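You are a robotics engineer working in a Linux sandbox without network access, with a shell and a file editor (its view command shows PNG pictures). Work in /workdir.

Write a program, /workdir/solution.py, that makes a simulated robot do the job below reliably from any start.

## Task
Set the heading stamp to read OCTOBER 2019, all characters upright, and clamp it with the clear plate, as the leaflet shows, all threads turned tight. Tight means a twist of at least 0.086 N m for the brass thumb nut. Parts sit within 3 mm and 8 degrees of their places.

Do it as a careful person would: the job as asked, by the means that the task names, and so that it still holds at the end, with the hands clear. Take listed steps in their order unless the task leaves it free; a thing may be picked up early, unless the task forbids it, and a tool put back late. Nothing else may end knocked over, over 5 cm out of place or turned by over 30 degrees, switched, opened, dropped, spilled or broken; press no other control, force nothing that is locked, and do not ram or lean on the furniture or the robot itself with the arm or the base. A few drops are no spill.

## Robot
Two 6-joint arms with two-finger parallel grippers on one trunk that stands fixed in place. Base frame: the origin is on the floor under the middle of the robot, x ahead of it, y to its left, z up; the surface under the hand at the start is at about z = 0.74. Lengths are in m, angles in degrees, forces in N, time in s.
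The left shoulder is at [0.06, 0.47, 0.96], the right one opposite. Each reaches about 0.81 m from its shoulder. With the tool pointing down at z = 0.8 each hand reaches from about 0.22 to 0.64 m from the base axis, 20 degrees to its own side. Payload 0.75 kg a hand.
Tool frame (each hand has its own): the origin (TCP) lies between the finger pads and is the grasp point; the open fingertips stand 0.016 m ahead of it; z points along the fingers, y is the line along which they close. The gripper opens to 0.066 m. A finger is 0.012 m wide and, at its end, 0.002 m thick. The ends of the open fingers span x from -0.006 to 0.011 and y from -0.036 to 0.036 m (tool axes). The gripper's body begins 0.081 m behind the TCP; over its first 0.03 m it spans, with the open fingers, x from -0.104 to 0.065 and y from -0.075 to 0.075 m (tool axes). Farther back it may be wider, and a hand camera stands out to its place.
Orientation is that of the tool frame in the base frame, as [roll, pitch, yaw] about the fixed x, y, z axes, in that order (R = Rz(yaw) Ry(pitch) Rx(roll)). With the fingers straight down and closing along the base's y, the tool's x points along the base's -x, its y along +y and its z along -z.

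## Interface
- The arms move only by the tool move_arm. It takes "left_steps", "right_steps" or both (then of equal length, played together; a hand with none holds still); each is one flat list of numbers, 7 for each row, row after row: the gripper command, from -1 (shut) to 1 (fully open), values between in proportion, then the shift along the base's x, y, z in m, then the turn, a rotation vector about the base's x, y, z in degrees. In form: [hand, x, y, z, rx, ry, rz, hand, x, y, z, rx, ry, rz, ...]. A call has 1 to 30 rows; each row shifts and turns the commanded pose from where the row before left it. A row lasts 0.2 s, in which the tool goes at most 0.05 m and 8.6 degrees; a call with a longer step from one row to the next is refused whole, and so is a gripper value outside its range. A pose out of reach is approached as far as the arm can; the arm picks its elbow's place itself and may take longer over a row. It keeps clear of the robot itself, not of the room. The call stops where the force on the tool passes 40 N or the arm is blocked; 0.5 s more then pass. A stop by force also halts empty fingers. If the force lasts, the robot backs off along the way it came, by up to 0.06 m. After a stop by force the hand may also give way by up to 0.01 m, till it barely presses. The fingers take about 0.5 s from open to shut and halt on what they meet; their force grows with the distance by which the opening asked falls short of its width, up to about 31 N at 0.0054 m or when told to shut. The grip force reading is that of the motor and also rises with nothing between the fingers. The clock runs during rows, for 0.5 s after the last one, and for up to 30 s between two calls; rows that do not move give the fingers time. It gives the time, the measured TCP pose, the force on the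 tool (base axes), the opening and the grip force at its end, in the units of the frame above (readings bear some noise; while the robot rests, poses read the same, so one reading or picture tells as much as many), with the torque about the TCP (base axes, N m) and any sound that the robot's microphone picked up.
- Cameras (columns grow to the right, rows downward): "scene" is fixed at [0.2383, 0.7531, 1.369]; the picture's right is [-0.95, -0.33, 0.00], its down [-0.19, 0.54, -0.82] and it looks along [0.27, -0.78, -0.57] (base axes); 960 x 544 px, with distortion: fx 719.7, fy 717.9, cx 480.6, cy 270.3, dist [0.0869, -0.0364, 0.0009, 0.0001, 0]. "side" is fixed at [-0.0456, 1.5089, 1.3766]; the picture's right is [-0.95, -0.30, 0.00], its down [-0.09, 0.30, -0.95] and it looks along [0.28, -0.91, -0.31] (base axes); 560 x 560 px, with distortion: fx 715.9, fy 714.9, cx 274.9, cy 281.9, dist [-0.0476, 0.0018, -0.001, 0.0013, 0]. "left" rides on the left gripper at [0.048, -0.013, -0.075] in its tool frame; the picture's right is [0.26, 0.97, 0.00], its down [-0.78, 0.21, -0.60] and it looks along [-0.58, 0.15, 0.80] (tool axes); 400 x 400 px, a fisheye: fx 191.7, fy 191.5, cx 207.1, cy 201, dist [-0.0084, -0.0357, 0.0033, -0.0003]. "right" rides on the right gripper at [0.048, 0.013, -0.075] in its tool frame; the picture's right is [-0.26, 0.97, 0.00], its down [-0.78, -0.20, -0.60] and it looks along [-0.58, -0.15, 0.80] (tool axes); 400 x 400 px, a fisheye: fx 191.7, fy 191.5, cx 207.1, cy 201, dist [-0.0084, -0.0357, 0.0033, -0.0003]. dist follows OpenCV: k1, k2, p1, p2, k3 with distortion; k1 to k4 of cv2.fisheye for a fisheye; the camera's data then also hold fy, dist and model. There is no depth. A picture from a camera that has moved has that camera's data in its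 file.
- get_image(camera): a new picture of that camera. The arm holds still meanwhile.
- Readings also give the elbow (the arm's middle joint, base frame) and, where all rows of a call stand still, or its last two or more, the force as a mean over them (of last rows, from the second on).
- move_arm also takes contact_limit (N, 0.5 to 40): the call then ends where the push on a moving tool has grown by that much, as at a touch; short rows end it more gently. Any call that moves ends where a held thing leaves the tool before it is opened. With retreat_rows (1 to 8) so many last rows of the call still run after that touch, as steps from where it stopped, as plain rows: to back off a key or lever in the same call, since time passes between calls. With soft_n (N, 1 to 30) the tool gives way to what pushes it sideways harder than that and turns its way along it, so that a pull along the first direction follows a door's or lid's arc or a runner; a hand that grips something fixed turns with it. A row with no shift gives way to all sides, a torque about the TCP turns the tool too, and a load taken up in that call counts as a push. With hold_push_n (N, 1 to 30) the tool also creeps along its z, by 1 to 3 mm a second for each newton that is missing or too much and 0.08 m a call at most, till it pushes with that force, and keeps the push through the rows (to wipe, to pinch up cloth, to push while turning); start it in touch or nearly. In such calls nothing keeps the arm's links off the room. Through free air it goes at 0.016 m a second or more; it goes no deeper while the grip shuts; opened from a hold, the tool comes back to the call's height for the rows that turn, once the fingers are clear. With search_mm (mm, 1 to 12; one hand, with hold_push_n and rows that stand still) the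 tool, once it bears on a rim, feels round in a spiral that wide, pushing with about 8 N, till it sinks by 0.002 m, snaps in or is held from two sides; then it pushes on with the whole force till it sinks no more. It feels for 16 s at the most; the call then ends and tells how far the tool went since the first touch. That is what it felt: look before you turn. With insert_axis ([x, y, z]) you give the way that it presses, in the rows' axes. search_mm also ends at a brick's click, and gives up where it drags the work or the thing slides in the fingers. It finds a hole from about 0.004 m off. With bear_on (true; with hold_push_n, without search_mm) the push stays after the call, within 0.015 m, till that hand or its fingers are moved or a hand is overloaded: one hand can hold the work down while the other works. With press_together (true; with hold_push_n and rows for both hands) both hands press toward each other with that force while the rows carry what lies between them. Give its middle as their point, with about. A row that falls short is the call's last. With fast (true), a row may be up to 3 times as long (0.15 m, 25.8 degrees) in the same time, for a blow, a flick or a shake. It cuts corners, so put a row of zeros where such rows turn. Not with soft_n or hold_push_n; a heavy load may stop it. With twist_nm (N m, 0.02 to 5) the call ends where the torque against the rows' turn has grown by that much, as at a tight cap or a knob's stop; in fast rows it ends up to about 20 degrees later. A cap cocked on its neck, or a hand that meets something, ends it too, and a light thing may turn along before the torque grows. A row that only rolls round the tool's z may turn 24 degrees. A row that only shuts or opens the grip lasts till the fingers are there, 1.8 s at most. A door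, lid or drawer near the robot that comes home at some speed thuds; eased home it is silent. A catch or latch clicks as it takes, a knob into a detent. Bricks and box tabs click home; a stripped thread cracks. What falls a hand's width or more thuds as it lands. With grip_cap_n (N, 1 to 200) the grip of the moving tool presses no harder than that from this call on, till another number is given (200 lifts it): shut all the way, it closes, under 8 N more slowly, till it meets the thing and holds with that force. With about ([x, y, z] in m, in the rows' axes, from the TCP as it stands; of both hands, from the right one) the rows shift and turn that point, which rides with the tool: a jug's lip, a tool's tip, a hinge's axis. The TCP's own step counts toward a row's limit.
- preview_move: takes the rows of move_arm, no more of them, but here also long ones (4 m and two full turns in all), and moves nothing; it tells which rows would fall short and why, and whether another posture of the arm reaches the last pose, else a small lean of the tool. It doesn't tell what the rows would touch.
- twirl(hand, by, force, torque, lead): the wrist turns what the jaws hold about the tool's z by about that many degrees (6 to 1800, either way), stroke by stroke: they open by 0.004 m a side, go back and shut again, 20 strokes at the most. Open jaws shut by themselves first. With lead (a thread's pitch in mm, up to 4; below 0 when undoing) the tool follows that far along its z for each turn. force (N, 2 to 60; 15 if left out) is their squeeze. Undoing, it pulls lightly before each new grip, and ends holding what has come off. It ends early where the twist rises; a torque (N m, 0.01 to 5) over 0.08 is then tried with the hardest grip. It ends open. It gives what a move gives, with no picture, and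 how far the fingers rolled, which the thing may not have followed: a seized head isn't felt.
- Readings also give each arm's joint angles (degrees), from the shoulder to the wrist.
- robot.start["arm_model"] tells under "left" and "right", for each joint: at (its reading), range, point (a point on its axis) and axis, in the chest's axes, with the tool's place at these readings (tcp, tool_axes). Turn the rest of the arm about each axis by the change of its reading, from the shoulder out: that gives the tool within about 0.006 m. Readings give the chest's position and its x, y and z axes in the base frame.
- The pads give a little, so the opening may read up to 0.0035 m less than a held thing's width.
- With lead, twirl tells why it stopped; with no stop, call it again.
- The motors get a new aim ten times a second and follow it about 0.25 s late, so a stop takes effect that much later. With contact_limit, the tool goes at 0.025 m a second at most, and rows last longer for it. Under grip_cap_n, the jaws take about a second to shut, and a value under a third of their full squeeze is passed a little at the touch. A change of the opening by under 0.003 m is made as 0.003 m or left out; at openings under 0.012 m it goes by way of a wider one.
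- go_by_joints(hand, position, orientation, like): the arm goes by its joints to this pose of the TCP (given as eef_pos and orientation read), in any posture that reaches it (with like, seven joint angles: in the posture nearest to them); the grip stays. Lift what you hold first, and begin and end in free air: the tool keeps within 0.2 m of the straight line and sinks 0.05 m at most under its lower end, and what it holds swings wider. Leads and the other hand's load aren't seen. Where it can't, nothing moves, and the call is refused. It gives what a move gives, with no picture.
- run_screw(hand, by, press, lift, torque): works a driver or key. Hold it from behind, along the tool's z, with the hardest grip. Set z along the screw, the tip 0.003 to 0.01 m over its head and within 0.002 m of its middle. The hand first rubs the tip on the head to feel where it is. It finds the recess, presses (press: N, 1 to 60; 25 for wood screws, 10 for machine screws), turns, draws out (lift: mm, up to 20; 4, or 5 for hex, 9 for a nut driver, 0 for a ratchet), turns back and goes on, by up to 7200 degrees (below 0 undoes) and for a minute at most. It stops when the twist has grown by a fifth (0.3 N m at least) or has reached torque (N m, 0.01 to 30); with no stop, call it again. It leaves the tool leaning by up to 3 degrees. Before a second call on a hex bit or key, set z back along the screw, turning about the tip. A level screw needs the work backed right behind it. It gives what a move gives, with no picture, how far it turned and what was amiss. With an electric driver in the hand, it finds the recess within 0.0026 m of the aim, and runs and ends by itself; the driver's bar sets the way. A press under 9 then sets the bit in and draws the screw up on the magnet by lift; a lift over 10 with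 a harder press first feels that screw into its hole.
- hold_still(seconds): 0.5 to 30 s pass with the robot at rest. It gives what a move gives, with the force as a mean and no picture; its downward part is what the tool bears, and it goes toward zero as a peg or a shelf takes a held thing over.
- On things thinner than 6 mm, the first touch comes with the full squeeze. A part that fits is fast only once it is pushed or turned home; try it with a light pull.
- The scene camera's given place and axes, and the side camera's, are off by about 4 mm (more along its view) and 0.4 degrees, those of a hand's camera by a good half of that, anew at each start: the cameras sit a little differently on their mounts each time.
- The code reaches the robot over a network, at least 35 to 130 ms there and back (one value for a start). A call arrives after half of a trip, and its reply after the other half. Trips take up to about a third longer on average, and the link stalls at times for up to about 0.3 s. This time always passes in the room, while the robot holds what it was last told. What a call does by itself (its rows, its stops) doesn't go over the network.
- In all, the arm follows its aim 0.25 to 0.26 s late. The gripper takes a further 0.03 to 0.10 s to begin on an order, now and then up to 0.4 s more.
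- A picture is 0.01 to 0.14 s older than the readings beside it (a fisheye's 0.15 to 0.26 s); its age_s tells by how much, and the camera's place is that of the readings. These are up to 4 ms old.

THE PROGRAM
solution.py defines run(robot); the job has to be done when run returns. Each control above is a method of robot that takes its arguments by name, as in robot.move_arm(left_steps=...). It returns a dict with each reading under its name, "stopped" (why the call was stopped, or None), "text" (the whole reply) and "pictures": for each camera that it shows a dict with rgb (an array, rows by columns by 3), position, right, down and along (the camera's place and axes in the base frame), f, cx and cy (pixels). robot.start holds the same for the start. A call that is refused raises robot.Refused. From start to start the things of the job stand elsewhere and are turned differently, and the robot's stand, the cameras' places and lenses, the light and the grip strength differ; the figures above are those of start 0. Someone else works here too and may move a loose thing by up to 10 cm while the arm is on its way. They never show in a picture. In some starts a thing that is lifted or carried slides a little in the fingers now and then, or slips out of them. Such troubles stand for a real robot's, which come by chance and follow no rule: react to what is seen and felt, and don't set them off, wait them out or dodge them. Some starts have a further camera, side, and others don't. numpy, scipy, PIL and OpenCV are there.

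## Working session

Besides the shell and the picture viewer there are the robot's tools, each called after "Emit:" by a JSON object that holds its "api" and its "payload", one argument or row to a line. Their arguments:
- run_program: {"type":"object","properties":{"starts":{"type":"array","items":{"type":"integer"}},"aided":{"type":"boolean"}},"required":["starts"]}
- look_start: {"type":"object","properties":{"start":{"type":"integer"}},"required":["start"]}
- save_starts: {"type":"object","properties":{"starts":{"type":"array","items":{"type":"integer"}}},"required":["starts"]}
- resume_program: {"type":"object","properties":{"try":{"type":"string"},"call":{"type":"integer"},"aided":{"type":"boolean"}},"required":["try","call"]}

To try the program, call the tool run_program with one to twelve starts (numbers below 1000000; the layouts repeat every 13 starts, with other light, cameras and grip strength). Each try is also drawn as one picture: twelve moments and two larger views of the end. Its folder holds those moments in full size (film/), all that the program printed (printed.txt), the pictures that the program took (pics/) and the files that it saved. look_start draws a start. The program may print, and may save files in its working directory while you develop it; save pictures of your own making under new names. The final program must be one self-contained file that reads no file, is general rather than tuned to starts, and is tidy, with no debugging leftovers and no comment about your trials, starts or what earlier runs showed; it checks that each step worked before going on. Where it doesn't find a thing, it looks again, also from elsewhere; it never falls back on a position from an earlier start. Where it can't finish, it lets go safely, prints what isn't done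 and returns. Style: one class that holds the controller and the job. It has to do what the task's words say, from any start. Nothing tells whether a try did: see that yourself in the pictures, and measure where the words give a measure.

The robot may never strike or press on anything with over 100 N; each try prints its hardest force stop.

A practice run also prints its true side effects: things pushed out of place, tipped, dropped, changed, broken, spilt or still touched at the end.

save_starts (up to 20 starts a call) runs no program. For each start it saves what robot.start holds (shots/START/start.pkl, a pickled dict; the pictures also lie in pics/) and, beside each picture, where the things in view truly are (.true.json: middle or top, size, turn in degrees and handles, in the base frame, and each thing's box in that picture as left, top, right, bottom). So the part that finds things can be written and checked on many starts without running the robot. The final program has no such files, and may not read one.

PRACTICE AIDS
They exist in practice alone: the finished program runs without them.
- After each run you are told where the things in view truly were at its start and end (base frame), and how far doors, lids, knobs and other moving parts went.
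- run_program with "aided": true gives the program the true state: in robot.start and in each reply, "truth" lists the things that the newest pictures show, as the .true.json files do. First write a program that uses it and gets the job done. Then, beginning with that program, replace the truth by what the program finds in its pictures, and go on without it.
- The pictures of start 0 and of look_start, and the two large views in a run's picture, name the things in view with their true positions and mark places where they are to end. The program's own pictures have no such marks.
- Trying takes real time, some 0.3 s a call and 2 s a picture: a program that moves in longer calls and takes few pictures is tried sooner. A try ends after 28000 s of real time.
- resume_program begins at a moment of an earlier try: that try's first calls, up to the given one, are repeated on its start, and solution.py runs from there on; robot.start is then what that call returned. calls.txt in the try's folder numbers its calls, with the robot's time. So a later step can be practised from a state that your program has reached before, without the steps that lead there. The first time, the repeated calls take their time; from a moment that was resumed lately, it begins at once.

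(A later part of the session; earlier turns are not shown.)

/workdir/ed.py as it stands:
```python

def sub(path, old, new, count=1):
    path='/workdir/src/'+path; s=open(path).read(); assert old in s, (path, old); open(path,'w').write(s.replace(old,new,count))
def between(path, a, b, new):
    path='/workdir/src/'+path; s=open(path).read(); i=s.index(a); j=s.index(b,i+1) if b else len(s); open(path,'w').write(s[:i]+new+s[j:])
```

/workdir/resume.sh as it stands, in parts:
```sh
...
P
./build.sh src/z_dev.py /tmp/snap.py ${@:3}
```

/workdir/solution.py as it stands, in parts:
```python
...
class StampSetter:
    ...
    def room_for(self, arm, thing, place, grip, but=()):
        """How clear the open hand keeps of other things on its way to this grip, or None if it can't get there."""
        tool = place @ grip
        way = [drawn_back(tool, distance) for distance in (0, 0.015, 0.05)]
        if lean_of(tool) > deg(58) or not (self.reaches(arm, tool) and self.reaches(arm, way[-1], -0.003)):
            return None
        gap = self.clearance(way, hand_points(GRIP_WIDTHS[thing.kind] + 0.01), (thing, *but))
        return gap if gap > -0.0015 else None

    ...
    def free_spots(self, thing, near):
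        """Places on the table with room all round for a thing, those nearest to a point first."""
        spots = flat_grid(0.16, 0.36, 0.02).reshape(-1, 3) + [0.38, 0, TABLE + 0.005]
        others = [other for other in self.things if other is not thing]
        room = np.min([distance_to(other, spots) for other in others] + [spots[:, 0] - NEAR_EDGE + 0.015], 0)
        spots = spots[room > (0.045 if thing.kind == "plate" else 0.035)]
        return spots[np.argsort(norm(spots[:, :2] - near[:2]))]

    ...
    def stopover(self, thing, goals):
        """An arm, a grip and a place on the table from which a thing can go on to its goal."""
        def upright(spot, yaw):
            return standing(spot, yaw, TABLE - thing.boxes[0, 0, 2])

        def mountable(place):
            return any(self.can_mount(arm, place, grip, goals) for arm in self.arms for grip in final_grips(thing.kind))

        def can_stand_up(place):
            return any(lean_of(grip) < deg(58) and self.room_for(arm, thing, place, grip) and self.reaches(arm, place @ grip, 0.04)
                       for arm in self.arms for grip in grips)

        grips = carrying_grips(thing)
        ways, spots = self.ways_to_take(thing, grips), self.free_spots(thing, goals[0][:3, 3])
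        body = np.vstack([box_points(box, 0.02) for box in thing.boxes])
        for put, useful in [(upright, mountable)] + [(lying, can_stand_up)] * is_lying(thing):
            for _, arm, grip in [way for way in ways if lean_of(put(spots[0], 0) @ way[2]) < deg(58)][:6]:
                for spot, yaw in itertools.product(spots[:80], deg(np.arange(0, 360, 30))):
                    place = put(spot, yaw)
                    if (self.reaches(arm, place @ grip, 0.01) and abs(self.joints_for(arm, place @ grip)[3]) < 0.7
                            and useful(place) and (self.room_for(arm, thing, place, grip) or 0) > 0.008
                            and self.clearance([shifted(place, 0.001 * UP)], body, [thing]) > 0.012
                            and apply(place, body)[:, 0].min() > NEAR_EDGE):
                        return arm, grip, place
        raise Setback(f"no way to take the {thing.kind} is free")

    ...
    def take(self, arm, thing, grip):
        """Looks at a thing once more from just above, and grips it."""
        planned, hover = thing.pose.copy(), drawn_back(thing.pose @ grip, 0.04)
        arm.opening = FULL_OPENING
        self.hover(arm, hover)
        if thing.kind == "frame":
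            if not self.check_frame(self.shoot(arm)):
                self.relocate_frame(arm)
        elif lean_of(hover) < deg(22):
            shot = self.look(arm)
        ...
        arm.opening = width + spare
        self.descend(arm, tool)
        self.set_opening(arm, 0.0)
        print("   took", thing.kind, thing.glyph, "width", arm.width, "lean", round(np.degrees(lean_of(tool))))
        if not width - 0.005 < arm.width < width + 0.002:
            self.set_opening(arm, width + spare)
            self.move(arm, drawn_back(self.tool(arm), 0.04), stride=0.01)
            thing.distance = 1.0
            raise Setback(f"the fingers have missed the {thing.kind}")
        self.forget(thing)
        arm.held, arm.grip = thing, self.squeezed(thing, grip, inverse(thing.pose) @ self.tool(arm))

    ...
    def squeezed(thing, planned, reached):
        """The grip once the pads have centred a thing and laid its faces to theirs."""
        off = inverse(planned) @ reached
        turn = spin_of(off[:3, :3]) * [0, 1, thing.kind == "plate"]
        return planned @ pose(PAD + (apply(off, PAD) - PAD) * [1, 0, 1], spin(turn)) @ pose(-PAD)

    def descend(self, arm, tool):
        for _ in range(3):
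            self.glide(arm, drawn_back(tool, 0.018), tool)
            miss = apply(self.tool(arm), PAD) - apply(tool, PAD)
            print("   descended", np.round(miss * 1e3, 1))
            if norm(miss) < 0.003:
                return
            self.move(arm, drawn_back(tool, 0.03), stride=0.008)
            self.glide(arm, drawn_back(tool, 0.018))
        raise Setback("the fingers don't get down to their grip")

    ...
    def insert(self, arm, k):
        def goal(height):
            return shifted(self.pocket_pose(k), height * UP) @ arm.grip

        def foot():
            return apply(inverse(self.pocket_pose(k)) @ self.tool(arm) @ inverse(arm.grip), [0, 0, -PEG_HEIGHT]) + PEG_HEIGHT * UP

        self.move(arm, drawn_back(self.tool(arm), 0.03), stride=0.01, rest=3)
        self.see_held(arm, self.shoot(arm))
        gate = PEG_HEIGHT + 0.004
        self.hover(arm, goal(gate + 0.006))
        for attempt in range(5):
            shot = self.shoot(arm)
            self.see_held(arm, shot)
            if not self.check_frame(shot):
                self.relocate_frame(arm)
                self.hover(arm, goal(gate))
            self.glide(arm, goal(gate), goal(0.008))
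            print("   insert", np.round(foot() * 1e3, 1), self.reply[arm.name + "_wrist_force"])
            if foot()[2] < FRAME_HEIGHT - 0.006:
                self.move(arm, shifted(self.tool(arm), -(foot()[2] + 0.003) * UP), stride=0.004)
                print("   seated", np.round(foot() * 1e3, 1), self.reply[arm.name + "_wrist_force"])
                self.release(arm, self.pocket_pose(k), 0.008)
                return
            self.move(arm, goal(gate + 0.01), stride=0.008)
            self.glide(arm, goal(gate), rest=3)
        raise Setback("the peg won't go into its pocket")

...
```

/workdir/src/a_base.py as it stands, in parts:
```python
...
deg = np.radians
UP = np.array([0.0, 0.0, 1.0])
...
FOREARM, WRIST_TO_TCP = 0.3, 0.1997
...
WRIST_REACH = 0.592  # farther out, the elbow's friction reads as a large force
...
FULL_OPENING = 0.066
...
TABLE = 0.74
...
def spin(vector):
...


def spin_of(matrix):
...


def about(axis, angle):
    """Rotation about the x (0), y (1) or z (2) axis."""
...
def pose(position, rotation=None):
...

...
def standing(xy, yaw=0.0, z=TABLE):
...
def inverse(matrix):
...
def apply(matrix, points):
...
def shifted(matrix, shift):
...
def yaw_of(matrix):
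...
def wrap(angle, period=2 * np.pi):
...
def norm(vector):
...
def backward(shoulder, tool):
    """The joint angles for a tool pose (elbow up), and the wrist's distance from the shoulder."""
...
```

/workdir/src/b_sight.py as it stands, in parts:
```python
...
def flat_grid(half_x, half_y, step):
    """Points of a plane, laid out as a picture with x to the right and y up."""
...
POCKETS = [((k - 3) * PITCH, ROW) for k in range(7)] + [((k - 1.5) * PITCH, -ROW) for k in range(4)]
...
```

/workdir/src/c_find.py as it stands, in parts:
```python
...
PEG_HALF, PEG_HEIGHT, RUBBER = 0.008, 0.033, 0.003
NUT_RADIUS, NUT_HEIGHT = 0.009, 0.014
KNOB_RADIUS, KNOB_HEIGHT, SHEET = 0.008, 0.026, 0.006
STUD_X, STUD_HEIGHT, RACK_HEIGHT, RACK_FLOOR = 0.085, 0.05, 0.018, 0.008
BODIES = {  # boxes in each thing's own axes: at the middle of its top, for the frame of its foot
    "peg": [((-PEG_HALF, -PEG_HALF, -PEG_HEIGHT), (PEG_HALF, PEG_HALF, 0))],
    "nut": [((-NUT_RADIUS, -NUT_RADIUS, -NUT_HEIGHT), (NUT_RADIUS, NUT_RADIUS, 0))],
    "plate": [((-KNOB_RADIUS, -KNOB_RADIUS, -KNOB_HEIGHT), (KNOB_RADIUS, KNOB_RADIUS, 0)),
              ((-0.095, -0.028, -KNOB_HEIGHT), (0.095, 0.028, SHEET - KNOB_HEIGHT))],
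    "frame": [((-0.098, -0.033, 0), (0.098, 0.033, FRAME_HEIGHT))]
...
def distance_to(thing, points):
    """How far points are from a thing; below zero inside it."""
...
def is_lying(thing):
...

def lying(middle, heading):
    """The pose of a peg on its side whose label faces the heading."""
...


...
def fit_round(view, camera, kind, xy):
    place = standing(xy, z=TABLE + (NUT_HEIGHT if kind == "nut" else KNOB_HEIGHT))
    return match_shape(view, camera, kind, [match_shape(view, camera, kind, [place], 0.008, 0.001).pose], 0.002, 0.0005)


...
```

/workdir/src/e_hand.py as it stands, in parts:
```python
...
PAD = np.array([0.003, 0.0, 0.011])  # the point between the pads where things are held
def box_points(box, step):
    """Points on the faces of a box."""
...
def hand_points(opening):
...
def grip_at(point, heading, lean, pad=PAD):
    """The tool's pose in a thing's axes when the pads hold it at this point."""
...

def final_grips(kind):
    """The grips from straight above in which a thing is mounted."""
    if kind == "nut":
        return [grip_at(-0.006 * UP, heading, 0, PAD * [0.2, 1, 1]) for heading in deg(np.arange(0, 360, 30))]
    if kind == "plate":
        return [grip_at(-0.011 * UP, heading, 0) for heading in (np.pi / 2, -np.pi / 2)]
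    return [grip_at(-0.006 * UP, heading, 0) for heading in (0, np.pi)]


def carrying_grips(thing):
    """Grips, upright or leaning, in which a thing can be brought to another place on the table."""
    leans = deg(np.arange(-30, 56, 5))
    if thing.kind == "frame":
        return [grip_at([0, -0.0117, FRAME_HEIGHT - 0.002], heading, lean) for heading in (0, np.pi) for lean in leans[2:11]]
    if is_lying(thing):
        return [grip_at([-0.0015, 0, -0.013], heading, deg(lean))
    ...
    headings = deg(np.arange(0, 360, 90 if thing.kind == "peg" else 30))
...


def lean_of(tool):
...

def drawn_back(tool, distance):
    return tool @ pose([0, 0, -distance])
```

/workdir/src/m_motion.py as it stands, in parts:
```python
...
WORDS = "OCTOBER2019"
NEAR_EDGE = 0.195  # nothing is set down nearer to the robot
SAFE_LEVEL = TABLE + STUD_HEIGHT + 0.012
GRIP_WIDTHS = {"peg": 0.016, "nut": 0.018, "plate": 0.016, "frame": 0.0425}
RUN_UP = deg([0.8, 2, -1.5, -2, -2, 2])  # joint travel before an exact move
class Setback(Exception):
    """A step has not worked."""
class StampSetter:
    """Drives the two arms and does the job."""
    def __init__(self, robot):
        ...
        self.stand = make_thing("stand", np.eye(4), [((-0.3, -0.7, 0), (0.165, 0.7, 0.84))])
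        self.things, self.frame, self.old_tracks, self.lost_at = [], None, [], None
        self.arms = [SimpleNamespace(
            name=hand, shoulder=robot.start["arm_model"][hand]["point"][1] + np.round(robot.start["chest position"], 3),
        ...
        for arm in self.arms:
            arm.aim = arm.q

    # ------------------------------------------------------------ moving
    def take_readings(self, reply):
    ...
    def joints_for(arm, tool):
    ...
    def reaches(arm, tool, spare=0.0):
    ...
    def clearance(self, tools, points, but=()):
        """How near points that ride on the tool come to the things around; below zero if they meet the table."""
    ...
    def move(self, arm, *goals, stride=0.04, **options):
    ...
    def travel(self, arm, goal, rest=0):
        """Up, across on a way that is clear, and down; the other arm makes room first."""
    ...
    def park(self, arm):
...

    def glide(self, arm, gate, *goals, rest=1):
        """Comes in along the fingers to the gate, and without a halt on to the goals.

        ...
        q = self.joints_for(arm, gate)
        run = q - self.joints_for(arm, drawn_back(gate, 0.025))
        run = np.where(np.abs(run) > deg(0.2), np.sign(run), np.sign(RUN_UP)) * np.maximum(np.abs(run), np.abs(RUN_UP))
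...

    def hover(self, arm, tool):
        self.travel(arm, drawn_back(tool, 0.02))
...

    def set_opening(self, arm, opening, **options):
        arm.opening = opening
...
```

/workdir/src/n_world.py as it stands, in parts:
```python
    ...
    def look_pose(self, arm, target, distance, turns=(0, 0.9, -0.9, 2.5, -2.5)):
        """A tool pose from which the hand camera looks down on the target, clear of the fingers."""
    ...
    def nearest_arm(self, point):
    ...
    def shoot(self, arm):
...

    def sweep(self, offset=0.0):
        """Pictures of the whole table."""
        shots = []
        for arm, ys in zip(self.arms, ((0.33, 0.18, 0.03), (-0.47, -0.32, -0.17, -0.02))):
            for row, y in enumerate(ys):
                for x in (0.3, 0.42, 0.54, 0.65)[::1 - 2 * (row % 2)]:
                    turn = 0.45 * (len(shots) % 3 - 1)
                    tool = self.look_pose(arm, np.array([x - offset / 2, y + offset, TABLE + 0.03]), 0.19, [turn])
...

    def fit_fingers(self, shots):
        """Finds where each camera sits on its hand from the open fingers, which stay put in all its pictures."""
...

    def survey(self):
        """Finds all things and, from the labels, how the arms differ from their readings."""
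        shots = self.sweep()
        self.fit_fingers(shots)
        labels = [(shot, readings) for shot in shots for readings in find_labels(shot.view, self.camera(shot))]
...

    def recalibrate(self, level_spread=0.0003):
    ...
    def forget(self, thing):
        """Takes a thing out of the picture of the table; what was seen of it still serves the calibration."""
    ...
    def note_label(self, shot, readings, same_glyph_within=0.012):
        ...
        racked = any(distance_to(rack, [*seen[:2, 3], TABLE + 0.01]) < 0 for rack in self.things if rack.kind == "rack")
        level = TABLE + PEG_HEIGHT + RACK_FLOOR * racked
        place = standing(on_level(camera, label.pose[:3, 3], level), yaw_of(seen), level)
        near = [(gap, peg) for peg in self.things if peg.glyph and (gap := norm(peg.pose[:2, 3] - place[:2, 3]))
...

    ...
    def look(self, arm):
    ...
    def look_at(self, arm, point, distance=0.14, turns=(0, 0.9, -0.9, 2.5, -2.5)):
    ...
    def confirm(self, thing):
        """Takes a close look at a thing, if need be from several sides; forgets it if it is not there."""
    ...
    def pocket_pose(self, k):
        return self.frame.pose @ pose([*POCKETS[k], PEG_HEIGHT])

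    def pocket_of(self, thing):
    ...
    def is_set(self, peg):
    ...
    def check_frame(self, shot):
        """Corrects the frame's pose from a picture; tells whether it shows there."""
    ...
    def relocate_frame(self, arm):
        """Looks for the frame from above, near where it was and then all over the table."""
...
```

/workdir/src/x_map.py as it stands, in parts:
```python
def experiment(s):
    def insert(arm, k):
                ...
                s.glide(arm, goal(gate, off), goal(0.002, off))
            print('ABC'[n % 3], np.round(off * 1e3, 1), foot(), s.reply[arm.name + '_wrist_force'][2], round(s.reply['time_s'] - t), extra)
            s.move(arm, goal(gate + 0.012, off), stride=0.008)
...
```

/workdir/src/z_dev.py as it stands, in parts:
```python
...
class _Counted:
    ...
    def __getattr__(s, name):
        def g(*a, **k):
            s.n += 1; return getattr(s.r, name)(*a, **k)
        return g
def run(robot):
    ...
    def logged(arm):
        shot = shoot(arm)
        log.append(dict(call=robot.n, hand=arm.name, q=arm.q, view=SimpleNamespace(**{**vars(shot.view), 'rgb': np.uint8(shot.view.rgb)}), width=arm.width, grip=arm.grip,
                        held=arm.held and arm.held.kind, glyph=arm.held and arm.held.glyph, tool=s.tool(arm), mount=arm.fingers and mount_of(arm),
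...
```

View /workdir/view/a.png

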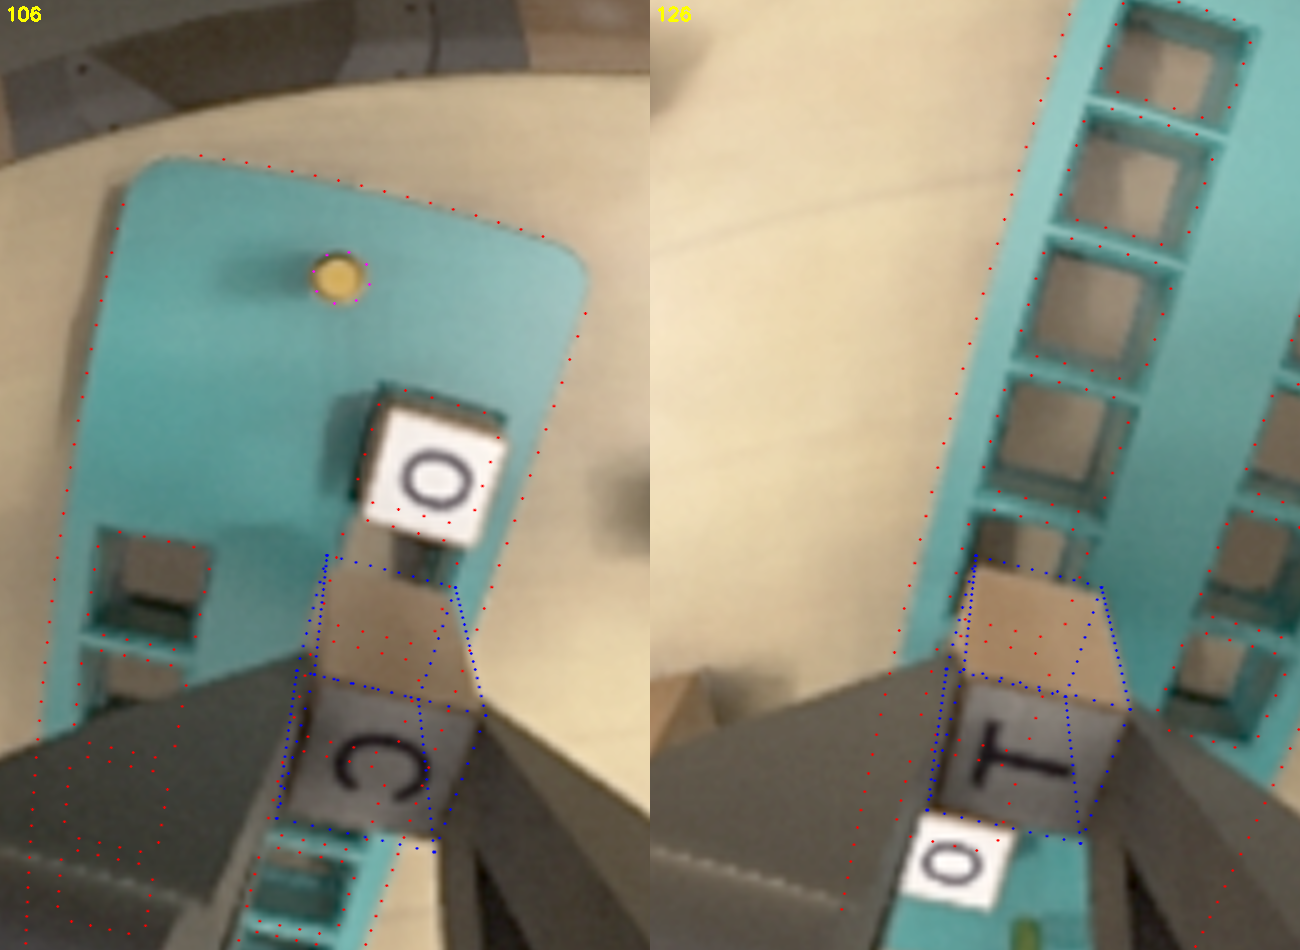

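```bash
cd /workdir; python3 - <<'E'
from ed import *
e='e_hand.py'
between(e,'def final_grips','def carrying_grips','''def final_grips(kind):
    """The grips in which a thing is mounted: a nut from straight above, the others also with the hand leaning."""
    if kind == "nut":
        return [grip_at(-0.006 * UP, heading, 0, PAD * [0.2, 1, 1]) for heading in deg(np.arange(0, 360, 30))]
    depth, first = (0.011, np.pi / 2) if kind == "plate" else (0.008, 0)
    return [grip_at(-depth * UP, first + turn, lean) for turn in (0, np.pi) for lean in deg(np.arange(0, 37, 4))]


''')
between(e,'    if thing.kind == "frame":','    if is_lying','')
sub(e,'''def drawn_back(tool, distance):
    return tool @ pose([0, 0, -distance])''','''def drawn_back(tool, distance):
    return tool @ pose([0, 0, -distance])


def raised(place, height):
    return shifted(place, height * UP)''')
m='m_motion.py'
sub(m,', "frame": 0.0425}','}')
sub(m,'def glide(self, arm, gate, *goals, rest=1):','def glide(self, arm, gate, *goals, rest=1, back=drawn_back):')
sub(m,'Comes in along the fingers to the gate,','Comes in to the gate,')
sub(m,'run = q - self.joints_for(arm, drawn_back(gate, 0.025))','run = q - self.joints_for(arm, back(gate, 0.025))')
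between(m,'    def hover(','    def set_opening','''    def hover(self, arm, tool, back=drawn_back):
        self.travel(arm, back(tool, 0.02))
        self.glide(arm, tool, rest=3, back=back)

    def feel_down(self, arm, force, width):
        """Lets the held thing feel round for its hole and pushes it in."""
        self.take_readings(self.robot.move_arm(**{arm.name + "_steps": [-1.0, 0, 0, 0, 0, 0, 0] * 3},
                                               hold_push_n=force, search_mm=width, insert_axis=[0, 0, -1]))
        arm.aim = arm.q

''')
sub(m,'''                arm.aim = arm.q
                raise''','''                arm.aim = arm.q
                raise''')
E
cat > src/o_skills.py <<'E'

    # ------------------------------------------------------------ planning

    def strain(self, arm, tool):
        """How awkward a pose is for an arm: by the hand's lean, by stretch and by roll; infinite out of reach."""
        if not (self.reaches(arm, tool) and self.reaches(arm, raised(tool, 0.04), -0.003)):
            return np.inf
        q, reach = backward(arm.shoulder, tool)
        return lean_of(tool) + 15 * max(0, reach - 0.575) + 0.02 * abs(q[5])

    def room_for(self, arm, thing, place, grip):
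        """How clear the open hand keeps of other things on its way to this grip, or None if it can't get there."""
        tool = place @ grip
        if lean_of(tool) > deg(58) or not self.reaches(arm, tool):
            return None
        way = [drawn_back(tool, distance) for distance in (0, 0.015, 0.04)]
        gap = self.clearance(way, hand_points(GRIP_WIDTHS[thing.kind] + 0.01), [thing])
        return gap if gap > -0.0015 else None

    def ways_to_take(self, thing, options):
        """(cost, arm, grip) of those options in which a thing can be taken where it is, the best first."""
        ways = [(cost + self.strain(arm, thing.pose @ grip) + 150 * max(0, 0.006 - gap), arm, grip)
                for cost, arm, grip in options if (gap := self.room_for(arm, thing, thing.pose, grip)) is not None]
        return sorted((way for way in ways if way[0] < np.inf), key=lambda way: way[0])

    def ways_to_mount(self, kind, goals):
        """(cost, arm, grip) of the easier ways to bring a kind of thing to one of the goals."""
        ways = [(min(self.strain(arm, goal @ grip) for goal in goals), arm, grip) for arm in self.arms for grip in final_grips(kind)]
        best = min(way[0] for way in ways)
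        return [way for way in ways if way[0] < best + 0.25]

    def free_spots(self, thing, near):
        """Places on the table with room all round for a thing, those nearest to a point first."""
        spots = flat_grid(0.16, 0.42, 0.02).reshape(-1, 3) + [0.38, 0, TABLE + 0.005]
        others = [other for other in self.things if other is not thing]
        room = np.min([distance_to(other, spots) for other in others] + [spots[:, 0] - NEAR_EDGE + 0.015], 0)
        spots = spots[room > (0.045 if thing.kind == "plate" else 0.035)]
        return spots[np.argsort(norm(spots[:, :2] - near[:2]))]

    def place_for(self, arm, thing, grip, put, spots, useful):
        """The first pose on these spots in which an arm can set a thing down, and which is useful."""
        body = np.vstack([box_points(box, 0.02) for box in thing.boxes])
        lean = lean_of(put(spots[0], 0) @ grip)
        spots = spots[norm(spots[:, :2] - arm.shoulder[:2]) < WRIST_REACH - 0.012 + WRIST_TO_TCP * np.sin(lean)]
        for spot, yaw in itertools.product(spots[:120 * (lean < deg(58))], deg(np.arange(0, 360, 30))):
            place = put(spot, yaw)
            if (self.reaches(arm, place @ grip, 0.012) and abs(self.joints_for(arm, place @ grip)[3]) < 0.7
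                    and useful(place) and (self.room_for(arm, thing, place, grip) or 0) > 0.008
                    and self.clearance([raised(place, 0.001)], body, [thing]) > 0.012
                    and apply(place, body)[:, 0].min() > NEAR_EDGE):
                return place
        return None

    def stopover(self, thing, mounts, near):
        """An arm, a grip and a place on the table from which a thing can go on to be mounted."""
        def mountable(place):
            return any(self.reaches(arm, place @ grip, 0.01) and (self.room_for(arm, thing, place, grip) or 0) > 0.004
                       for _, arm, grip in sorted(mounts, key=lambda way: way[0])[:6])

        def can_stand_up(place):
            return any(lean_of(grip) < deg(58) and self.reaches(arm, place @ grip, 0.04) and self.room_for(arm, thing, place, grip)
                       for arm in self.arms for grip in grips)

        grips, spots = carrying_grips(thing), self.free_spots(thing, near)
        ways = self.ways_to_take(thing, [(0, arm, grip) for arm in self.arms for grip in grips])
        for put, useful in [(functools.partial(upright, thing.kind), mountable)] + [(lying, can_stand_up)] * is_lying(thing):
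            for _, arm, grip in [way for way in ways if lean_of(put(near, 0) @ way[2]) < deg(58)][:10]:
                place = self.place_for(arm, thing, grip, put, spots, useful)
                if place is not None:
                    return arm, grip, place
        raise Setback(f"no way to take the {thing.kind} is free")

    # ------------------------------------------------------------ taking and setting down

    def take(self, arm, thing, grip):
        """Looks at a thing once more from just above, and grips it."""
        planned, hover = thing.pose.copy(), drawn_back(thing.pose @ grip, 0.04)
        oblique = lean_of(hover) > deg(21)
        if oblique and not self.confirm(thing):
            raise Setback(f"the {thing.kind} isn't where it was")
        arm.opening = FULL_OPENING
        self.hover(arm, hover)
        if not oblique and self.look(arm) is not thing.shot and not (thing in self.things and self.confirm(thing)):
            raise Setback(f"the {thing.kind} isn't where it was")
        turn = wrap(yaw_of(thing.pose @ inverse(planned)), np.pi if thing.kind == "plate" else 2 * np.pi)
        room = self.room_for(arm, thing, thing.pose @ inverse(thing.pose) @ planned, grip)
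        if norm(thing.pose[:3, 3] - planned[:3, 3]) > 0.008 or abs(turn) > deg(10) or room is None:
            raise Setback(f"things have moved around the {thing.kind}")
        if norm(self.tool(arm)[:3, 3] - hover[:3, 3]) > 0.01:
            arm.opening = FULL_OPENING
            self.hover(arm, hover)
        thing.pose = pose(thing.pose[:3, 3], about(2, turn) @ planned[:3, :3])
        tool, width = thing.pose @ grip, GRIP_WIDTHS[thing.kind]
        wide = arm.opening = width + float(np.clip(2 * room + 0.004, 0.009, 0.016))
        self.descend(arm, tool)
        self.set_opening(arm, 0.0)
        print("   took", arm.name, thing.kind, thing.glyph, "width", arm.width, "lean", round(np.degrees(lean_of(tool))), "room", round(room, 3))
        if not width - 0.004 < arm.width < width + 0.002:
            self.set_opening(arm, wide)
            self.move(arm, drawn_back(self.tool(arm), 0.04), stride=0.01)
            thing.distance = 1.0
            raise Setback(f"the fingers have missed the {thing.kind}")
        self.forget(thing)
        arm.held, arm.grip = thing, self.squeezed(thing, grip, inverse(thing.pose) @ self.tool(arm))

    @staticmethod
    def squeezed(thing, planned, reached):
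        """The grip once the pads have centred a thing and laid its faces to theirs."""
        off = inverse(planned) @ reached
        turn = spin_of(off[:3, :3]) * [0, 1, thing.kind == "plate"]
        return planned @ pose(PAD + (apply(off, PAD) - PAD) * [1, 0, 1], spin(turn)) @ pose(-PAD)

    def descend(self, arm, tool):
        for _ in range(3):
            self.glide(arm, drawn_back(tool, 0.018), tool)
            miss = apply(self.tool(arm), PAD) - apply(tool, PAD)
            print("   descended", np.round(miss * 1e3, 1))
            if norm(miss) < 0.003:
                return
            self.move(arm, drawn_back(tool, 0.03), stride=0.008)
            self.glide(arm, drawn_back(tool, 0.018))
        raise Setback("the fingers don't get down to their grip")

    def release(self, arm, place):
        thing, arm.held = arm.held, None
        thing.pose, thing.distance = place, 1.0
        self.things.append(thing)
        self.set_opening(arm, GRIP_WIDTHS[thing.kind] + 0.012)
        self.move(arm, drawn_back(self.tool(arm), 0.03), stride=0.008)

    def set_down(self, arm, place):
        tool = place @ arm.grip
        self.travel(arm, raised(tool, 0.02))
        self.glide(arm, raised(tool, 0.008), back=raised)
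        self.glide(arm, raised(tool, 0.008), raised(tool, -0.0015), back=raised)
        reached = self.tool(arm) @ inverse(arm.grip)
        print("   set down", np.round(place[:2, 3], 3), np.round((reached[:3, 3] - place[:3, 3]) * 1e3, 1))
        if arm.held.kind == "peg" and not arm.held.glyph and place[2, 2] > 0.5:
            arm.held.glyph, arm.held.votes = "?", {}
        self.release(arm, pose([*reached[:2, 3], place[2, 3]], place[:3, :3]))

    def fetch(self, thing, goals):
        """Takes a thing in a grip in which it can be mounted and gives the arm, or brings it a step nearer to that."""
        mounts = self.ways_to_mount(thing.kind, goals)
        for _, arm, grip in [] if is_lying(thing) else self.ways_to_take(thing, mounts)[:1]:
            self.take(arm, thing, grip)
            return arm
        if not is_lying(thing) or self.confirm(thing):
            arm, grip, place = self.stopover(thing, mounts, goals[0][:3, 3])
            self.take(arm, thing, grip)
            self.set_down(arm, place)
            if thing.glyph == "?" or is_lying(thing):
                self.confirm(thing)
        return None

    def empty_hand(self, arm):
        """After a setback: sets down what the hand still holds, or notes where it has lost it."""
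        thing, here = arm.held, self.tool(arm)[:3, 3]
        self.set_opening(arm, 0.0)
        if arm.width < 0.004:
            arm.held, self.lost_at = None, here
            return
        put = lying if thing.kind == "peg" and lean_of(arm.grip) > deg(58) else functools.partial(upright, thing.kind)
        place = self.place_for(arm, thing, arm.grip, put, self.free_spots(thing, here), lambda place: True)
        if place is None:
            raise Setback(f"there is no room to set the {thing.kind} down")
        self.set_down(arm, place)
        self.confirm(thing)

    def look_for(self, found):
        """Looks round where a thing was last missed, then all over the table, till found() gives something."""
        ring = [] if self.lost_at is None else [(0, 0), (-0.08, 0), (0, 0.09), (0.08, 0), (0, -0.09)]
        for shift in ring:
            point = np.r_[self.lost_at[:2] + shift, TABLE + 0.02]
            self.look_at(self.nearest_arm(point), point, 0.2)
            if found():
                return
        self.lost_at, self.sweeps = None, self.sweeps + 1
        for arm, tool in self.sweep_poses(0.05 * (self.sweeps % 3 - 1)):
            arm.opening = FULL_OPENING
            self.travel(arm, tool, rest=3)
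            self.look(arm)
            if found():
                return
        raise Setback("a part can't be found")

    # ------------------------------------------------------------ pegs

    def insert(self, arm, k):
        def goal(height):
            return raised(self.pocket_pose(k), height - LEDGE) @ arm.grip

        def foot():
            return apply(inverse(self.pocket_pose(k)) @ self.tool(arm) @ inverse(arm.grip), -PEG_HEIGHT * UP) + (PEG_HEIGHT + LEDGE) * UP

        self.move(arm, drawn_back(self.tool(arm), 0.03), stride=0.01, rest=3)
        self.shoot(arm)
        gate = PEG_HEIGHT + 0.006
        self.hover(arm, goal(gate), raised)
        for attempt in range(5):
            shot = self.shoot(arm)
            if not self.check_frame(shot):
                self.relocate_frame(arm)
                self.hover(arm, goal(gate), raised)
            self.glide(arm, goal(gate), goal(0.007), back=raised)
            print("   peck", k, round(np.degrees(lean_of(self.tool(arm)))), np.round(foot() * 1e3, 1), self.reply[arm.name + "_wrist_force"])
            if foot()[2] > 0.0095:
                t = self.reply["time_s"]
                self.feel_down(arm, 8, 3)
                print("   search", np.round(foot() * 1e3, 1), round(self.reply["time_s"] - t), (self.reply["stopped"] or "")[:70])
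            else:
                self.move(arm, raised(self.tool(arm), -foot()[2] - 0.001), stride=0.004)
                print("   seated", np.round(foot() * 1e3, 1), self.reply[arm.name + "_wrist_force"])
            if foot()[2] < 0.0045:
                self.shoot(arm)
                self.release(arm, self.pocket_pose(k))
                return
            self.move(arm, goal(gate + 0.01), stride=0.008)
            self.glide(arm, goal(gate), rest=3, back=raised)
        raise Setback("the peg won't go into its pocket")

    def pegs_for(self, glyph):
        """The pegs that may show a glyph: those read so, then doubtful ones, then those on their sides."""
        def say(peg):
            return max([0] + [vote for key, vote in peg.votes.items() if key[0] == glyph]) / max([1e-9, *peg.votes.values()])

        loose = [peg for peg in self.things if peg.kind == "peg" and not self.is_set(peg)]
        read = [peg for peg in loose if peg.glyph == glyph or peg.glyph and (not peg.votes or say(peg) > 0.3 and peg.distance > 0.16)]
        return (sorted(read, key=lambda peg: (peg.glyph != glyph, -say(peg)))
                + sorted((peg for peg in loose if not peg.glyph), key=lambda peg: not peg.sure))

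    def set_peg(self, k):
        if not self.pegs_for(WORDS[k]):
            self.look_for(lambda: self.pegs_for(WORDS[k]))
        peg = self.pegs_for(WORDS[k])[0]
        if peg.glyph not in (None, WORDS[k]):
            self.confirm(peg)
        elif arm := self.fetch(peg, [self.pocket_pose(k)]):
            self.insert(arm, k)
E
cat > src/p_job.py <<'E'

    # ------------------------------------------------------------ the job

    def pocket_done(self, k):
        return any(self.pocket_of(peg) == k and self.is_set(peg) for peg in self.things)

    def achieve(self, done, step, tries):
        """Repeats a step till it is done; after each setback the hands are emptied."""
        for _ in range(tries):
            if done():
                return
            try:
                for arm in self.arms:
                    if arm.held:
                        self.empty_hand(arm)
                step()
            except Setback as setback:
                print("SETBACK", setback)
        if not done():
            raise Setback("given up")

    def run(self):
        self.survey()
        self.report()
        for k in range(len(WORDS)):
            print("peg", k, WORDS[k], self.reply["time_s"])
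            self.achieve(lambda: self.pocket_done(k), lambda: self.set_peg(k), 8)
            self.recalibrate()
        for arm in self.arms:
            self.park(arm)

    def report(self):
        print(" | ".join(f"{thing.glyph or thing.kind} {thing.pose[0, 3]:.3f} {thing.pose[1, 3]:.3f} {np.degrees(yaw_of(thing.pose)):.0f}" for thing in self.things))


def run(robot):
    StampSetter(robot).run()
E
python3 - <<'E'
from ed import *
n='n_world.py'
between(n,'    def sweep(','    def fit_fingers','''    def sweep_poses(self, offset=0.0):
        """Arms and poses for pictures of the whole table."""
        for arm, ys in zip(self.arms, ((0.33, 0.18, 0.03), (-0.47, -0.32, -0.17, -0.02))):
            for row, y in enumerate(ys):
                for k, x in enumerate((0.3, 0.42, 0.54, 0.65)[::1 - 2 * (row % 2)]):
                    tool = self.look_pose(arm, np.array([x - offset / 2, y + offset, TABLE + 0.03]), 0.19, [0.45 * ((row + k) % 3 - 1)])
                    if tool is not None:
                        yield arm, tool

''')
sub(n,'''        shots = self.sweep()
''','''        shots = []
        for arm, tool in self.sweep_poses():
            self.travel(arm, tool, rest=3)
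            shots.append(self.shoot(arm))
''')
sub(n,'pose([*POCKETS[k], PEG_HEIGHT])','pose([*POCKETS[k], PEG_HEIGHT + LEDGE])')
sub(n,'''        level = TABLE + PEG_HEIGHT + RACK_FLOOR * racked
''','''        framed = self.frame is not None and distance_to(self.frame, [*seen[:2, 3], TABLE + 0.01]) < 0
        level = TABLE + PEG_HEIGHT + RACK_FLOOR * racked + LEDGE * framed
''')
sub('m_motion.py','''self.lost_at = [], None, [], None
''','''self.lost_at, self.sweeps = [], None, [], None, 0
''')
sub('c_find.py','RACK_HEIGHT, RACK_FLOOR = 0.085, 0.05, 0.018, 0.008','LEDGE, RACK_HEIGHT, RACK_FLOOR = 0.085, 0.05, 0.002, 0.018, 0.008')
sub('c_find.py','def lying(middle','''def upright(kind, xy, yaw):
    return standing(xy, yaw, TABLE - BODIES[kind][0][0][2])


def lying(middle''')
sub('c_find.py','''    place = standing(xy, z=TABLE + (NUT_HEIGHT if kind == "nut" else KNOB_HEIGHT))
''','''    place = upright(kind, xy, 0)
''')
z='z_dev.py'
sub(z,"s.n += 1; return getattr(s.r, name)(*a, **k)","s.n += 1; s.last = getattr(s.r, name)(*a, **k); return s.last")
sub(z,"width=arm.width,","truth=robot.last.get('truth'), width=arm.width,")
E
./build.sh src/z_dev.py
```

```text
1556 solution.py
```

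Emit:
{"api": "run_program", "payload": {
  "starts": [0,1,2,3,5,7],
  "aided": true
}}

```text
start 0: the program ran to its end; ended at 788 s after 350 calls; force stops 0; side effects: none; picture: runs/017_start0/film.png
truly, at the start (base frame, m): stamp frame middle [0.324, -0.175, 0.765], turned -116.0 degrees; letter o peg middle [0.549, 0.023, 0.756], turned -18.0 degrees; letter c peg middle [0.443, 0.036, 0.756], turned 69.0 degrees; letter t peg middle [0.538, 0.298, 0.756], turned -125.0 degrees; letter o peg middle [0.417, 0.164, 0.756], turned -120.0 degrees; letter b peg middle [0.38, 0.113, 0.756], turned -128.0 degrees; letter e peg middle [0.665, 0.231, 0.756], turned 143.0 degrees; letter r peg middle [0.681, 0.324, 0.756], turned -52.0 degrees; figure two peg middle [0.519, -0.029, 0.756], turned -91.0 degrees; figure zero peg middle [0.453, -0.058, 0.756], turned 158.0 degrees; figure one peg middle [0.372, -0.342, 0.756], turned 42.0 degrees; figure nine peg middle [0.61, -0.235, 0.756], turned 119.0 degrees; clear clamp plate middle [0.607, -0.063, 0.753], turned 92.0 degrees; brass thumb nut middle [0.5, -0.173, 0.747], turned -3.0 degrees; brass thumb nut middle [0.691, -0.216, 0.747], turned 139.0 degrees; letter m peg middle [0.528, 0.103, 0.764], turned -90.0 degrees
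truly, at the end (base frame, m): stamp frame middle [0.324, -0.175, 0.765], turned -116.0 degrees; letter o peg middle [0.367, -0.128, 0.758], turned -116.0 degrees; letter c peg middle [0.358, -0.147, 0.758], turned -116.0 degrees; letter t peg middle [0.35, -0.165, 0.758], turned -117.0 degrees; letter o peg middle [0.34, -0.184, 0.758], turned -117.0 degrees; letter b peg middle [0.331, -0.202, 0.758], turned -117.0 degrees; letter e peg middle [0.322, -0.22, 0.758], turned -116.0 degrees; letter r peg middle [0.312, -0.239, 0.758], turned -117.0 degrees; figure two peg middle [0.321, -0.14, 0.758], turned -116.0 degrees; figure zero peg middle [0.312, -0.158, 0.758], turned -116.0 degrees; figure one peg middle [0.303, -0.177, 0.758], turned -116.0 degrees; figure nine peg middle [0.294, -0.195, 0.758], turned -117.0 degrees; clear clamp plate middle [0.607, -0.063, 0.753], turned 92.0 degrees; brass thumb nut middle [0.5, -0.173, 0.747], turned -3.0 degrees; brass thumb nut middle [0.691, -0.216, 0.747], turned 139.0 degrees; figure three peg middle [0.551, -0.327, 0.764], turned 180.0 degrees

start 1: the program ran to its end; ended at 82 s after 58 calls; force stops 0; side effects: none; picture: runs/017_start1/film.png
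truly, at the start (base frame, m): stamp frame middle [0.519, -0.138, 0.765], turned 6.0 degrees; letter o peg middle [0.382, -0.177, 0.756], turned 18.0 degrees; letter c peg middle [0.418, -0.004, 0.756], turned -104.0 degrees; letter t peg middle [0.488, -0.065, 0.756], turned -84.0 degrees; letter o peg middle [0.622, 0.04, 0.756], turned -2.0 degrees; letter b peg middle [0.363, -0.111, 0.756], turned -149.0 degrees; letter e peg middle [0.653, -0.124, 0.756], turned 41.0 degrees; letter r peg middle [0.631, 0.088, 0.756], turned -130.0 degrees; figure two peg middle [0.603, -0.392, 0.756], turned -31.0 degrees; figure zero peg middle [0.323, -0.392, 0.756], turned 148.0 degrees; figure one peg middle [0.535, -0.343, 0.756], turned -141.0 degrees; figure nine peg middle [0.294, -0.343, 0.748], turned 19.0 degrees; clear clamp plate middle [0.314, 0.108, 0.753], turned 97.0 degrees; brass thumb nut middle [0.536, -0.265, 0.747], turned -47.0 degrees; brass thumb nut middle [0.556, -0.452, 0.747], turned -44.0 degrees; figure three peg middle [0.392, -0.336, 0.764], turned 166.0 degrees
truly, at the end (base frame, m): stamp frame middle [0.519, -0.138, 0.765], turned 6.0 degrees; letter o peg middle [0.382, -0.177, 0.756], turned 18.0 degrees; letter c peg middle [0.418, -0.004, 0.756], turned -104.0 degrees; letter t peg middle [0.488, -0.065, 0.756], turned -84.0 degrees; letter o peg middle [0.622, 0.04, 0.756], turned -2.0 degrees; letter b peg middle [0.363, -0.111, 0.756], turned -149.0 degrees; letter e peg middle [0.653, -0.124, 0.756], turned 41.0 degrees; letter r peg middle [0.631, 0.088, 0.756], turned -130.0 degrees; figure two peg middle [0.603, -0.392, 0.756], turned -31.0 degrees; figure zero peg middle [0.323, -0.392, 0.756], turned 148.0 degrees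; figure one peg middle [0.535, -0.343, 0.756], turned -141.0 degrees; figure nine peg middle [0.294, -0.343, 0.748], turned 19.0 degrees; clear clamp plate middle [0.314, 0.108, 0.753], turned 97.0 degrees; brass thumb nut middle [0.536, -0.265, 0.747], turned -47.0 degrees; brass thumb nut middle [0.556, -0.452, 0.747], turned -44.0 degrees; letter m peg middle [0.478, 0.053, 0.764], turned -90.0 degrees

start 2: the program ran to its end; ended at 861 s after 379 calls; force stops 0; side effects: none; picture: runs/017_start2/film.png
truly, at the start (base frame, m): stamp frame middle [0.48, -0.02, 0.765], turned -90.0 degrees; letter o peg middle [0.63, 0.215, 0.756], turned -91.0 degrees; letter c peg middle [0.376, 0.037, 0.756], turned 179.0 degrees; letter t peg middle [0.369, -0.031, 0.756], turned -174.0 degrees; letter o peg middle [0.348, -0.085, 0.756], turned -102.0 degrees; letter b peg middle [0.643, 0.181, 0.756], turned 167.0 degrees; letter e peg middle [0.353, 0.09, 0.756], turned 36.0 degrees; letter r peg middle [0.559, 0.092, 0.756], turned -68.0 degrees; figure two peg middle [0.302, -0.047, 0.756], turned -175.0 degrees; figure zero peg middle [0.61, -0.241, 0.756], turned -33.0 degrees; figure one peg middle [0.561, -0.372, 0.756], turned -176.0 degrees; figure nine peg middle [0.553, -0.259, 0.756], turned 141.0 degrees; clear clamp plate middle [0.609, -0.046, 0.753], turned -69.0 degrees; brass thumb nut middle [0.365, -0.267, 0.747], turned -121.0 degrees; brass thumb nut middle [0.565, -0.181, 0.747], turned 94.0 degrees; letter m peg middle [0.478, 0.153, 0.764], turned -90.0 degrees
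truly, at the end (base frame, m): stamp frame middle [0.48, -0.021, 0.765], turned -90.0 degrees; letter o peg middle [0.498, -0.021, 0.758], turned -90.0 degrees; letter c peg middle [0.498, 0.02, 0.758], turned -90.0 degrees; letter t peg middle [0.498, 0.0, 0.758], turned -90.0 degrees; letter o peg middle [0.498, 0.04, 0.758], turned -90.0 degrees; letter b peg middle [0.498, -0.041, 0.758], turned -90.0 degrees; letter e peg middle [0.498, -0.061, 0.758], turned -90.0 degrees; letter r peg middle [0.498, -0.082, 0.758], turned -90.0 degrees; figure two peg middle [0.462, 0.011, 0.758], turned -90.0 degrees; figure zero peg middle [0.462, -0.011, 0.758], turned -90.0 degrees; figure one peg middle [0.462, -0.031, 0.758], turned -90.0 degrees; figure nine peg middle [0.462, -0.051, 0.758], turned -90.0 degrees; clear clamp plate middle [0.609, -0.046, 0.753], turned -69.0 degrees; brass thumb nut middle [0.365, -0.267, 0.747], turned -121.0 degrees; brass thumb nut middle [0.565, -0.181, 0.747], turned 94.0 degrees; figure three peg middle [0.501, -0.277, 0.764], turned 180.0 degrees

start 3: the program ran to its end; ended at 470 s after 173 calls; force stops 0; side effects: none; picture: runs/017_start3/film.png
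truly, at the start (base frame, m): stamp frame middle [0.368, -0.105, 0.765], turned 172.0 degrees; letter o peg middle [0.363, 0.151, 0.756], turned -128.0 degrees; letter c peg middle [0.575, 0.335, 0.756], turned -6.0 degrees; letter t peg middle [0.324, 0.062, 0.756], turned 154.0 degrees; letter o peg middle [0.478, 0.067, 0.756], turned 63.0 degrees; letter b peg middle [0.661, 0.248, 0.756], turned -125.0 degrees; letter e peg middle [0.512, 0.334, 0.756], turned 9.0 degrees; letter r peg middle [0.431, 0.046, 0.756], turned 59.0 degrees; figure two peg middle [0.315, -0.191, 0.756], turned -169.0 degrees; figure zero peg middle [0.511, -0.35, 0.756], turned -129.0 degrees; figure one peg middle [0.568, -0.365, 0.756], turned 104.0 degrees; figure nine peg middle [0.588, -0.242, 0.756], turned 122.0 degrees; clear clamp plate middle [0.579, -0.017, 0.753], turned 75.0 degrees; brass thumb nut middle [0.593, -0.176, 0.747], turned 21.0 degrees; brass thumb nut middle [0.676, -0.334, 0.747], turned 14.0 degrees; letter m peg middle [0.478, 0.153, 0.764], turned -90.0 degrees
truly, at the end (base frame, m): stamp frame middle [0.368, -0.105, 0.765], turned 172.0 degrees; letter o peg middle [0.299, -0.022, 0.756], turned 0.0 degrees; letter c peg middle [0.419, -0.175, 0.748], turned -135.0 degrees; letter t peg middle [0.324, 0.062, 0.756], turned 154.0 degrees; letter o peg middle [0.405, -0.13, 0.758], turned 172.0 degrees; letter b peg middle [0.661, 0.248, 0.756], turned -125.0 degrees; letter e peg middle [0.512, 0.334, 0.756], turned 9.0 degrees; letter r peg middle [0.431, 0.046, 0.756], turned 59.0 degrees; figure two peg middle [0.315, -0.191, 0.756], turned -169.0 degrees; figure zero peg middle [0.511, -0.35, 0.756], turned -129.0 degrees; figure one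 peg middle [0.568, -0.365, 0.756], turned 104.0 degrees; figure nine peg middle [0.588, -0.242, 0.756], turned 122.0 degrees; clear clamp plate middle [0.579, -0.017, 0.753], turned 75.0 degrees; brass thumb nut middle [0.593, -0.176, 0.747], turned 21.0 degrees; brass thumb nut middle [0.676, -0.334, 0.747], turned 14.0 degrees; figure eight peg middle [0.501, -0.193, 0.764], turned -90.0 degrees

start 5: the program ran to its end; ended at 218 s after 100 calls; force stops 0; side effects: none; picture: runs/017_start5/film.png
truly, at the start (base frame, m): stamp frame middle [0.482, -0.125, 0.765], turned -90.0 degrees; letter o peg middle [0.428, 0.092, 0.756], turned -137.0 degrees; letter c peg middle [0.695, 0.189, 0.756], turned -159.0 degrees; letter t peg middle [0.361, -0.31, 0.756], turned 146.0 degrees; letter o peg middle [0.647, -0.184, 0.756], turned -86.0 degrees; letter b peg middle [0.591, -0.106, 0.756], turned -72.0 degrees; letter e peg middle [0.431, 0.234, 0.756], turned -11.0 degrees; letter r peg middle [0.567, -0.044, 0.756], turned -80.0 degrees; figure two peg middle [0.613, -0.461, 0.756], turned 42.0 degrees; figure zero peg middle [0.665, -0.253, 0.756], turned -117.0 degrees; figure one peg middle [0.407, -0.443, 0.756], turned -44.0 degrees; figure nine peg middle [0.393, -0.407, 0.756], turned -176.0 degrees; clear clamp plate middle [0.358, -0.131, 0.753], turned -71.0 degrees; brass thumb nut middle [0.553, -0.154, 0.747], turned 150.0 degrees; brass thumb nut middle [0.623, -0.309, 0.747], turned 146.0 degrees; letter m peg middle [0.478, 0.053, 0.764], turned -90.0 degrees
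truly, at the end (base frame, m): stamp frame middle [0.482, -0.125, 0.765], turned -90.0 degrees; letter o peg middle [0.413, 0.023, 0.756], turned 180.0 degrees; letter c peg middle [0.695, 0.189, 0.756], turned -159.0 degrees; letter t peg middle [0.361, -0.31, 0.756], turned 146.0 degrees; letter o peg middle [0.499, -0.064, 0.758], turned -90.0 degrees; letter b peg middle [0.591, -0.106, 0.756], turned -72.0 degrees; letter e peg middle [0.431, 0.234, 0.756], turned -11.0 degrees; letter r peg middle [0.567, -0.044, 0.756], turned -80.0 degrees; figure two peg middle [0.613, -0.461, 0.756], turned 42.0 degrees; figure zero peg middle [0.665, -0.253, 0.756], turned -117.0 degrees; figure one peg middle [0.407, -0.443, 0.756], turned -44.0 degrees; figure nine peg middle [0.393, -0.407, 0.756], turned -176.0 degrees; clear clamp plate middle [0.358, -0.131, 0.753], turned -71.0 degrees; brass thumb nut middle [0.553, -0.154, 0.747], turned 150.0 degrees; brass thumb nut middle [0.623, -0.309, 0.747], turned 146.0 degrees; letter m peg middle [0.478, 0.053, 0.764], turned -90.0 degrees

start 7: the program ran to its end; ended at 82 s after 58 calls; force stops 0; side effects: none; picture: runs/017_start7/film.png
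truly, at the start (base frame, m): stamp frame middle [0.505, -0.109, 0.765], turned -92.0 degrees; letter o peg middle [0.672, -0.074, 0.756], turned 75.0 degrees; letter c peg middle [0.397, -0.128, 0.756], turned -133.0 degrees; letter t peg middle [0.677, -0.168, 0.756], turned 61.0 degrees; letter o peg middle [0.359, 0.279, 0.756], turned -86.0 degrees; letter b peg middle [0.423, -0.084, 0.756], turned 54.0 degrees; letter e peg middle [0.388, 0.103, 0.756], turned -93.0 degrees; letter r peg middle [0.397, 0.003, 0.756], turned -174.0 degrees; figure two peg middle [0.326, -0.146, 0.756], turned -60.0 degrees; figure zero peg middle [0.413, -0.223, 0.756], turned 66.0 degrees; figure one peg middle [0.572, -0.362, 0.756], turned -46.0 degrees; figure nine peg middle [0.545, -0.495, 0.756], turned -97.0 degrees; clear clamp plate middle [0.595, -0.12, 0.753], turned -90.0 degrees; brass thumb nut middle [0.631, -0.302, 0.747], turned -10.0 degrees; brass thumb nut middle [0.619, -0.45, 0.747], turned -70.0 degrees; letter m peg middle [0.478, 0.053, 0.764], turned -90.0 degrees
truly, at the end (base frame, m): stamp frame middle [0.505, -0.109, 0.765], turned -92.0 degrees; letter o peg middle [0.672, -0.074, 0.756], turned 75.0 degrees; letter c peg middle [0.397, -0.128, 0.756], turned -133.0 degrees; letter t peg middle [0.677, -0.168, 0.756], turned 61.0 degrees; letter o peg middle [0.359, 0.279, 0.756], turned -86.0 degrees; letter b peg middle [0.423, -0.084, 0.756], turned 54.0 degrees; letter e peg middle [0.388, 0.103, 0.756], turned -93.0 degrees; letter r peg middle [0.397, 0.003, 0.756], turned -174.0 degrees; figure two peg middle [0.326, -0.146, 0.756], turned -60.0 degrees; figure zero peg middle [0.413, -0.223, 0.756], turned 66.0 degrees; figure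 one peg middle [0.572, -0.362, 0.756], turned -46.0 degrees; figure nine peg middle [0.545, -0.495, 0.756], turned -97.0 degrees; clear clamp plate middle [0.595, -0.12, 0.753], turned -90.0 degrees; brass thumb nut middle [0.631, -0.302, 0.747], turned -10.0 degrees; brass thumb nut middle [0.619, -0.45, 0.747], turned -70.0 degrees; letter m peg middle [0.478, 0.053, 0.764], turned -90.0 degrees
```

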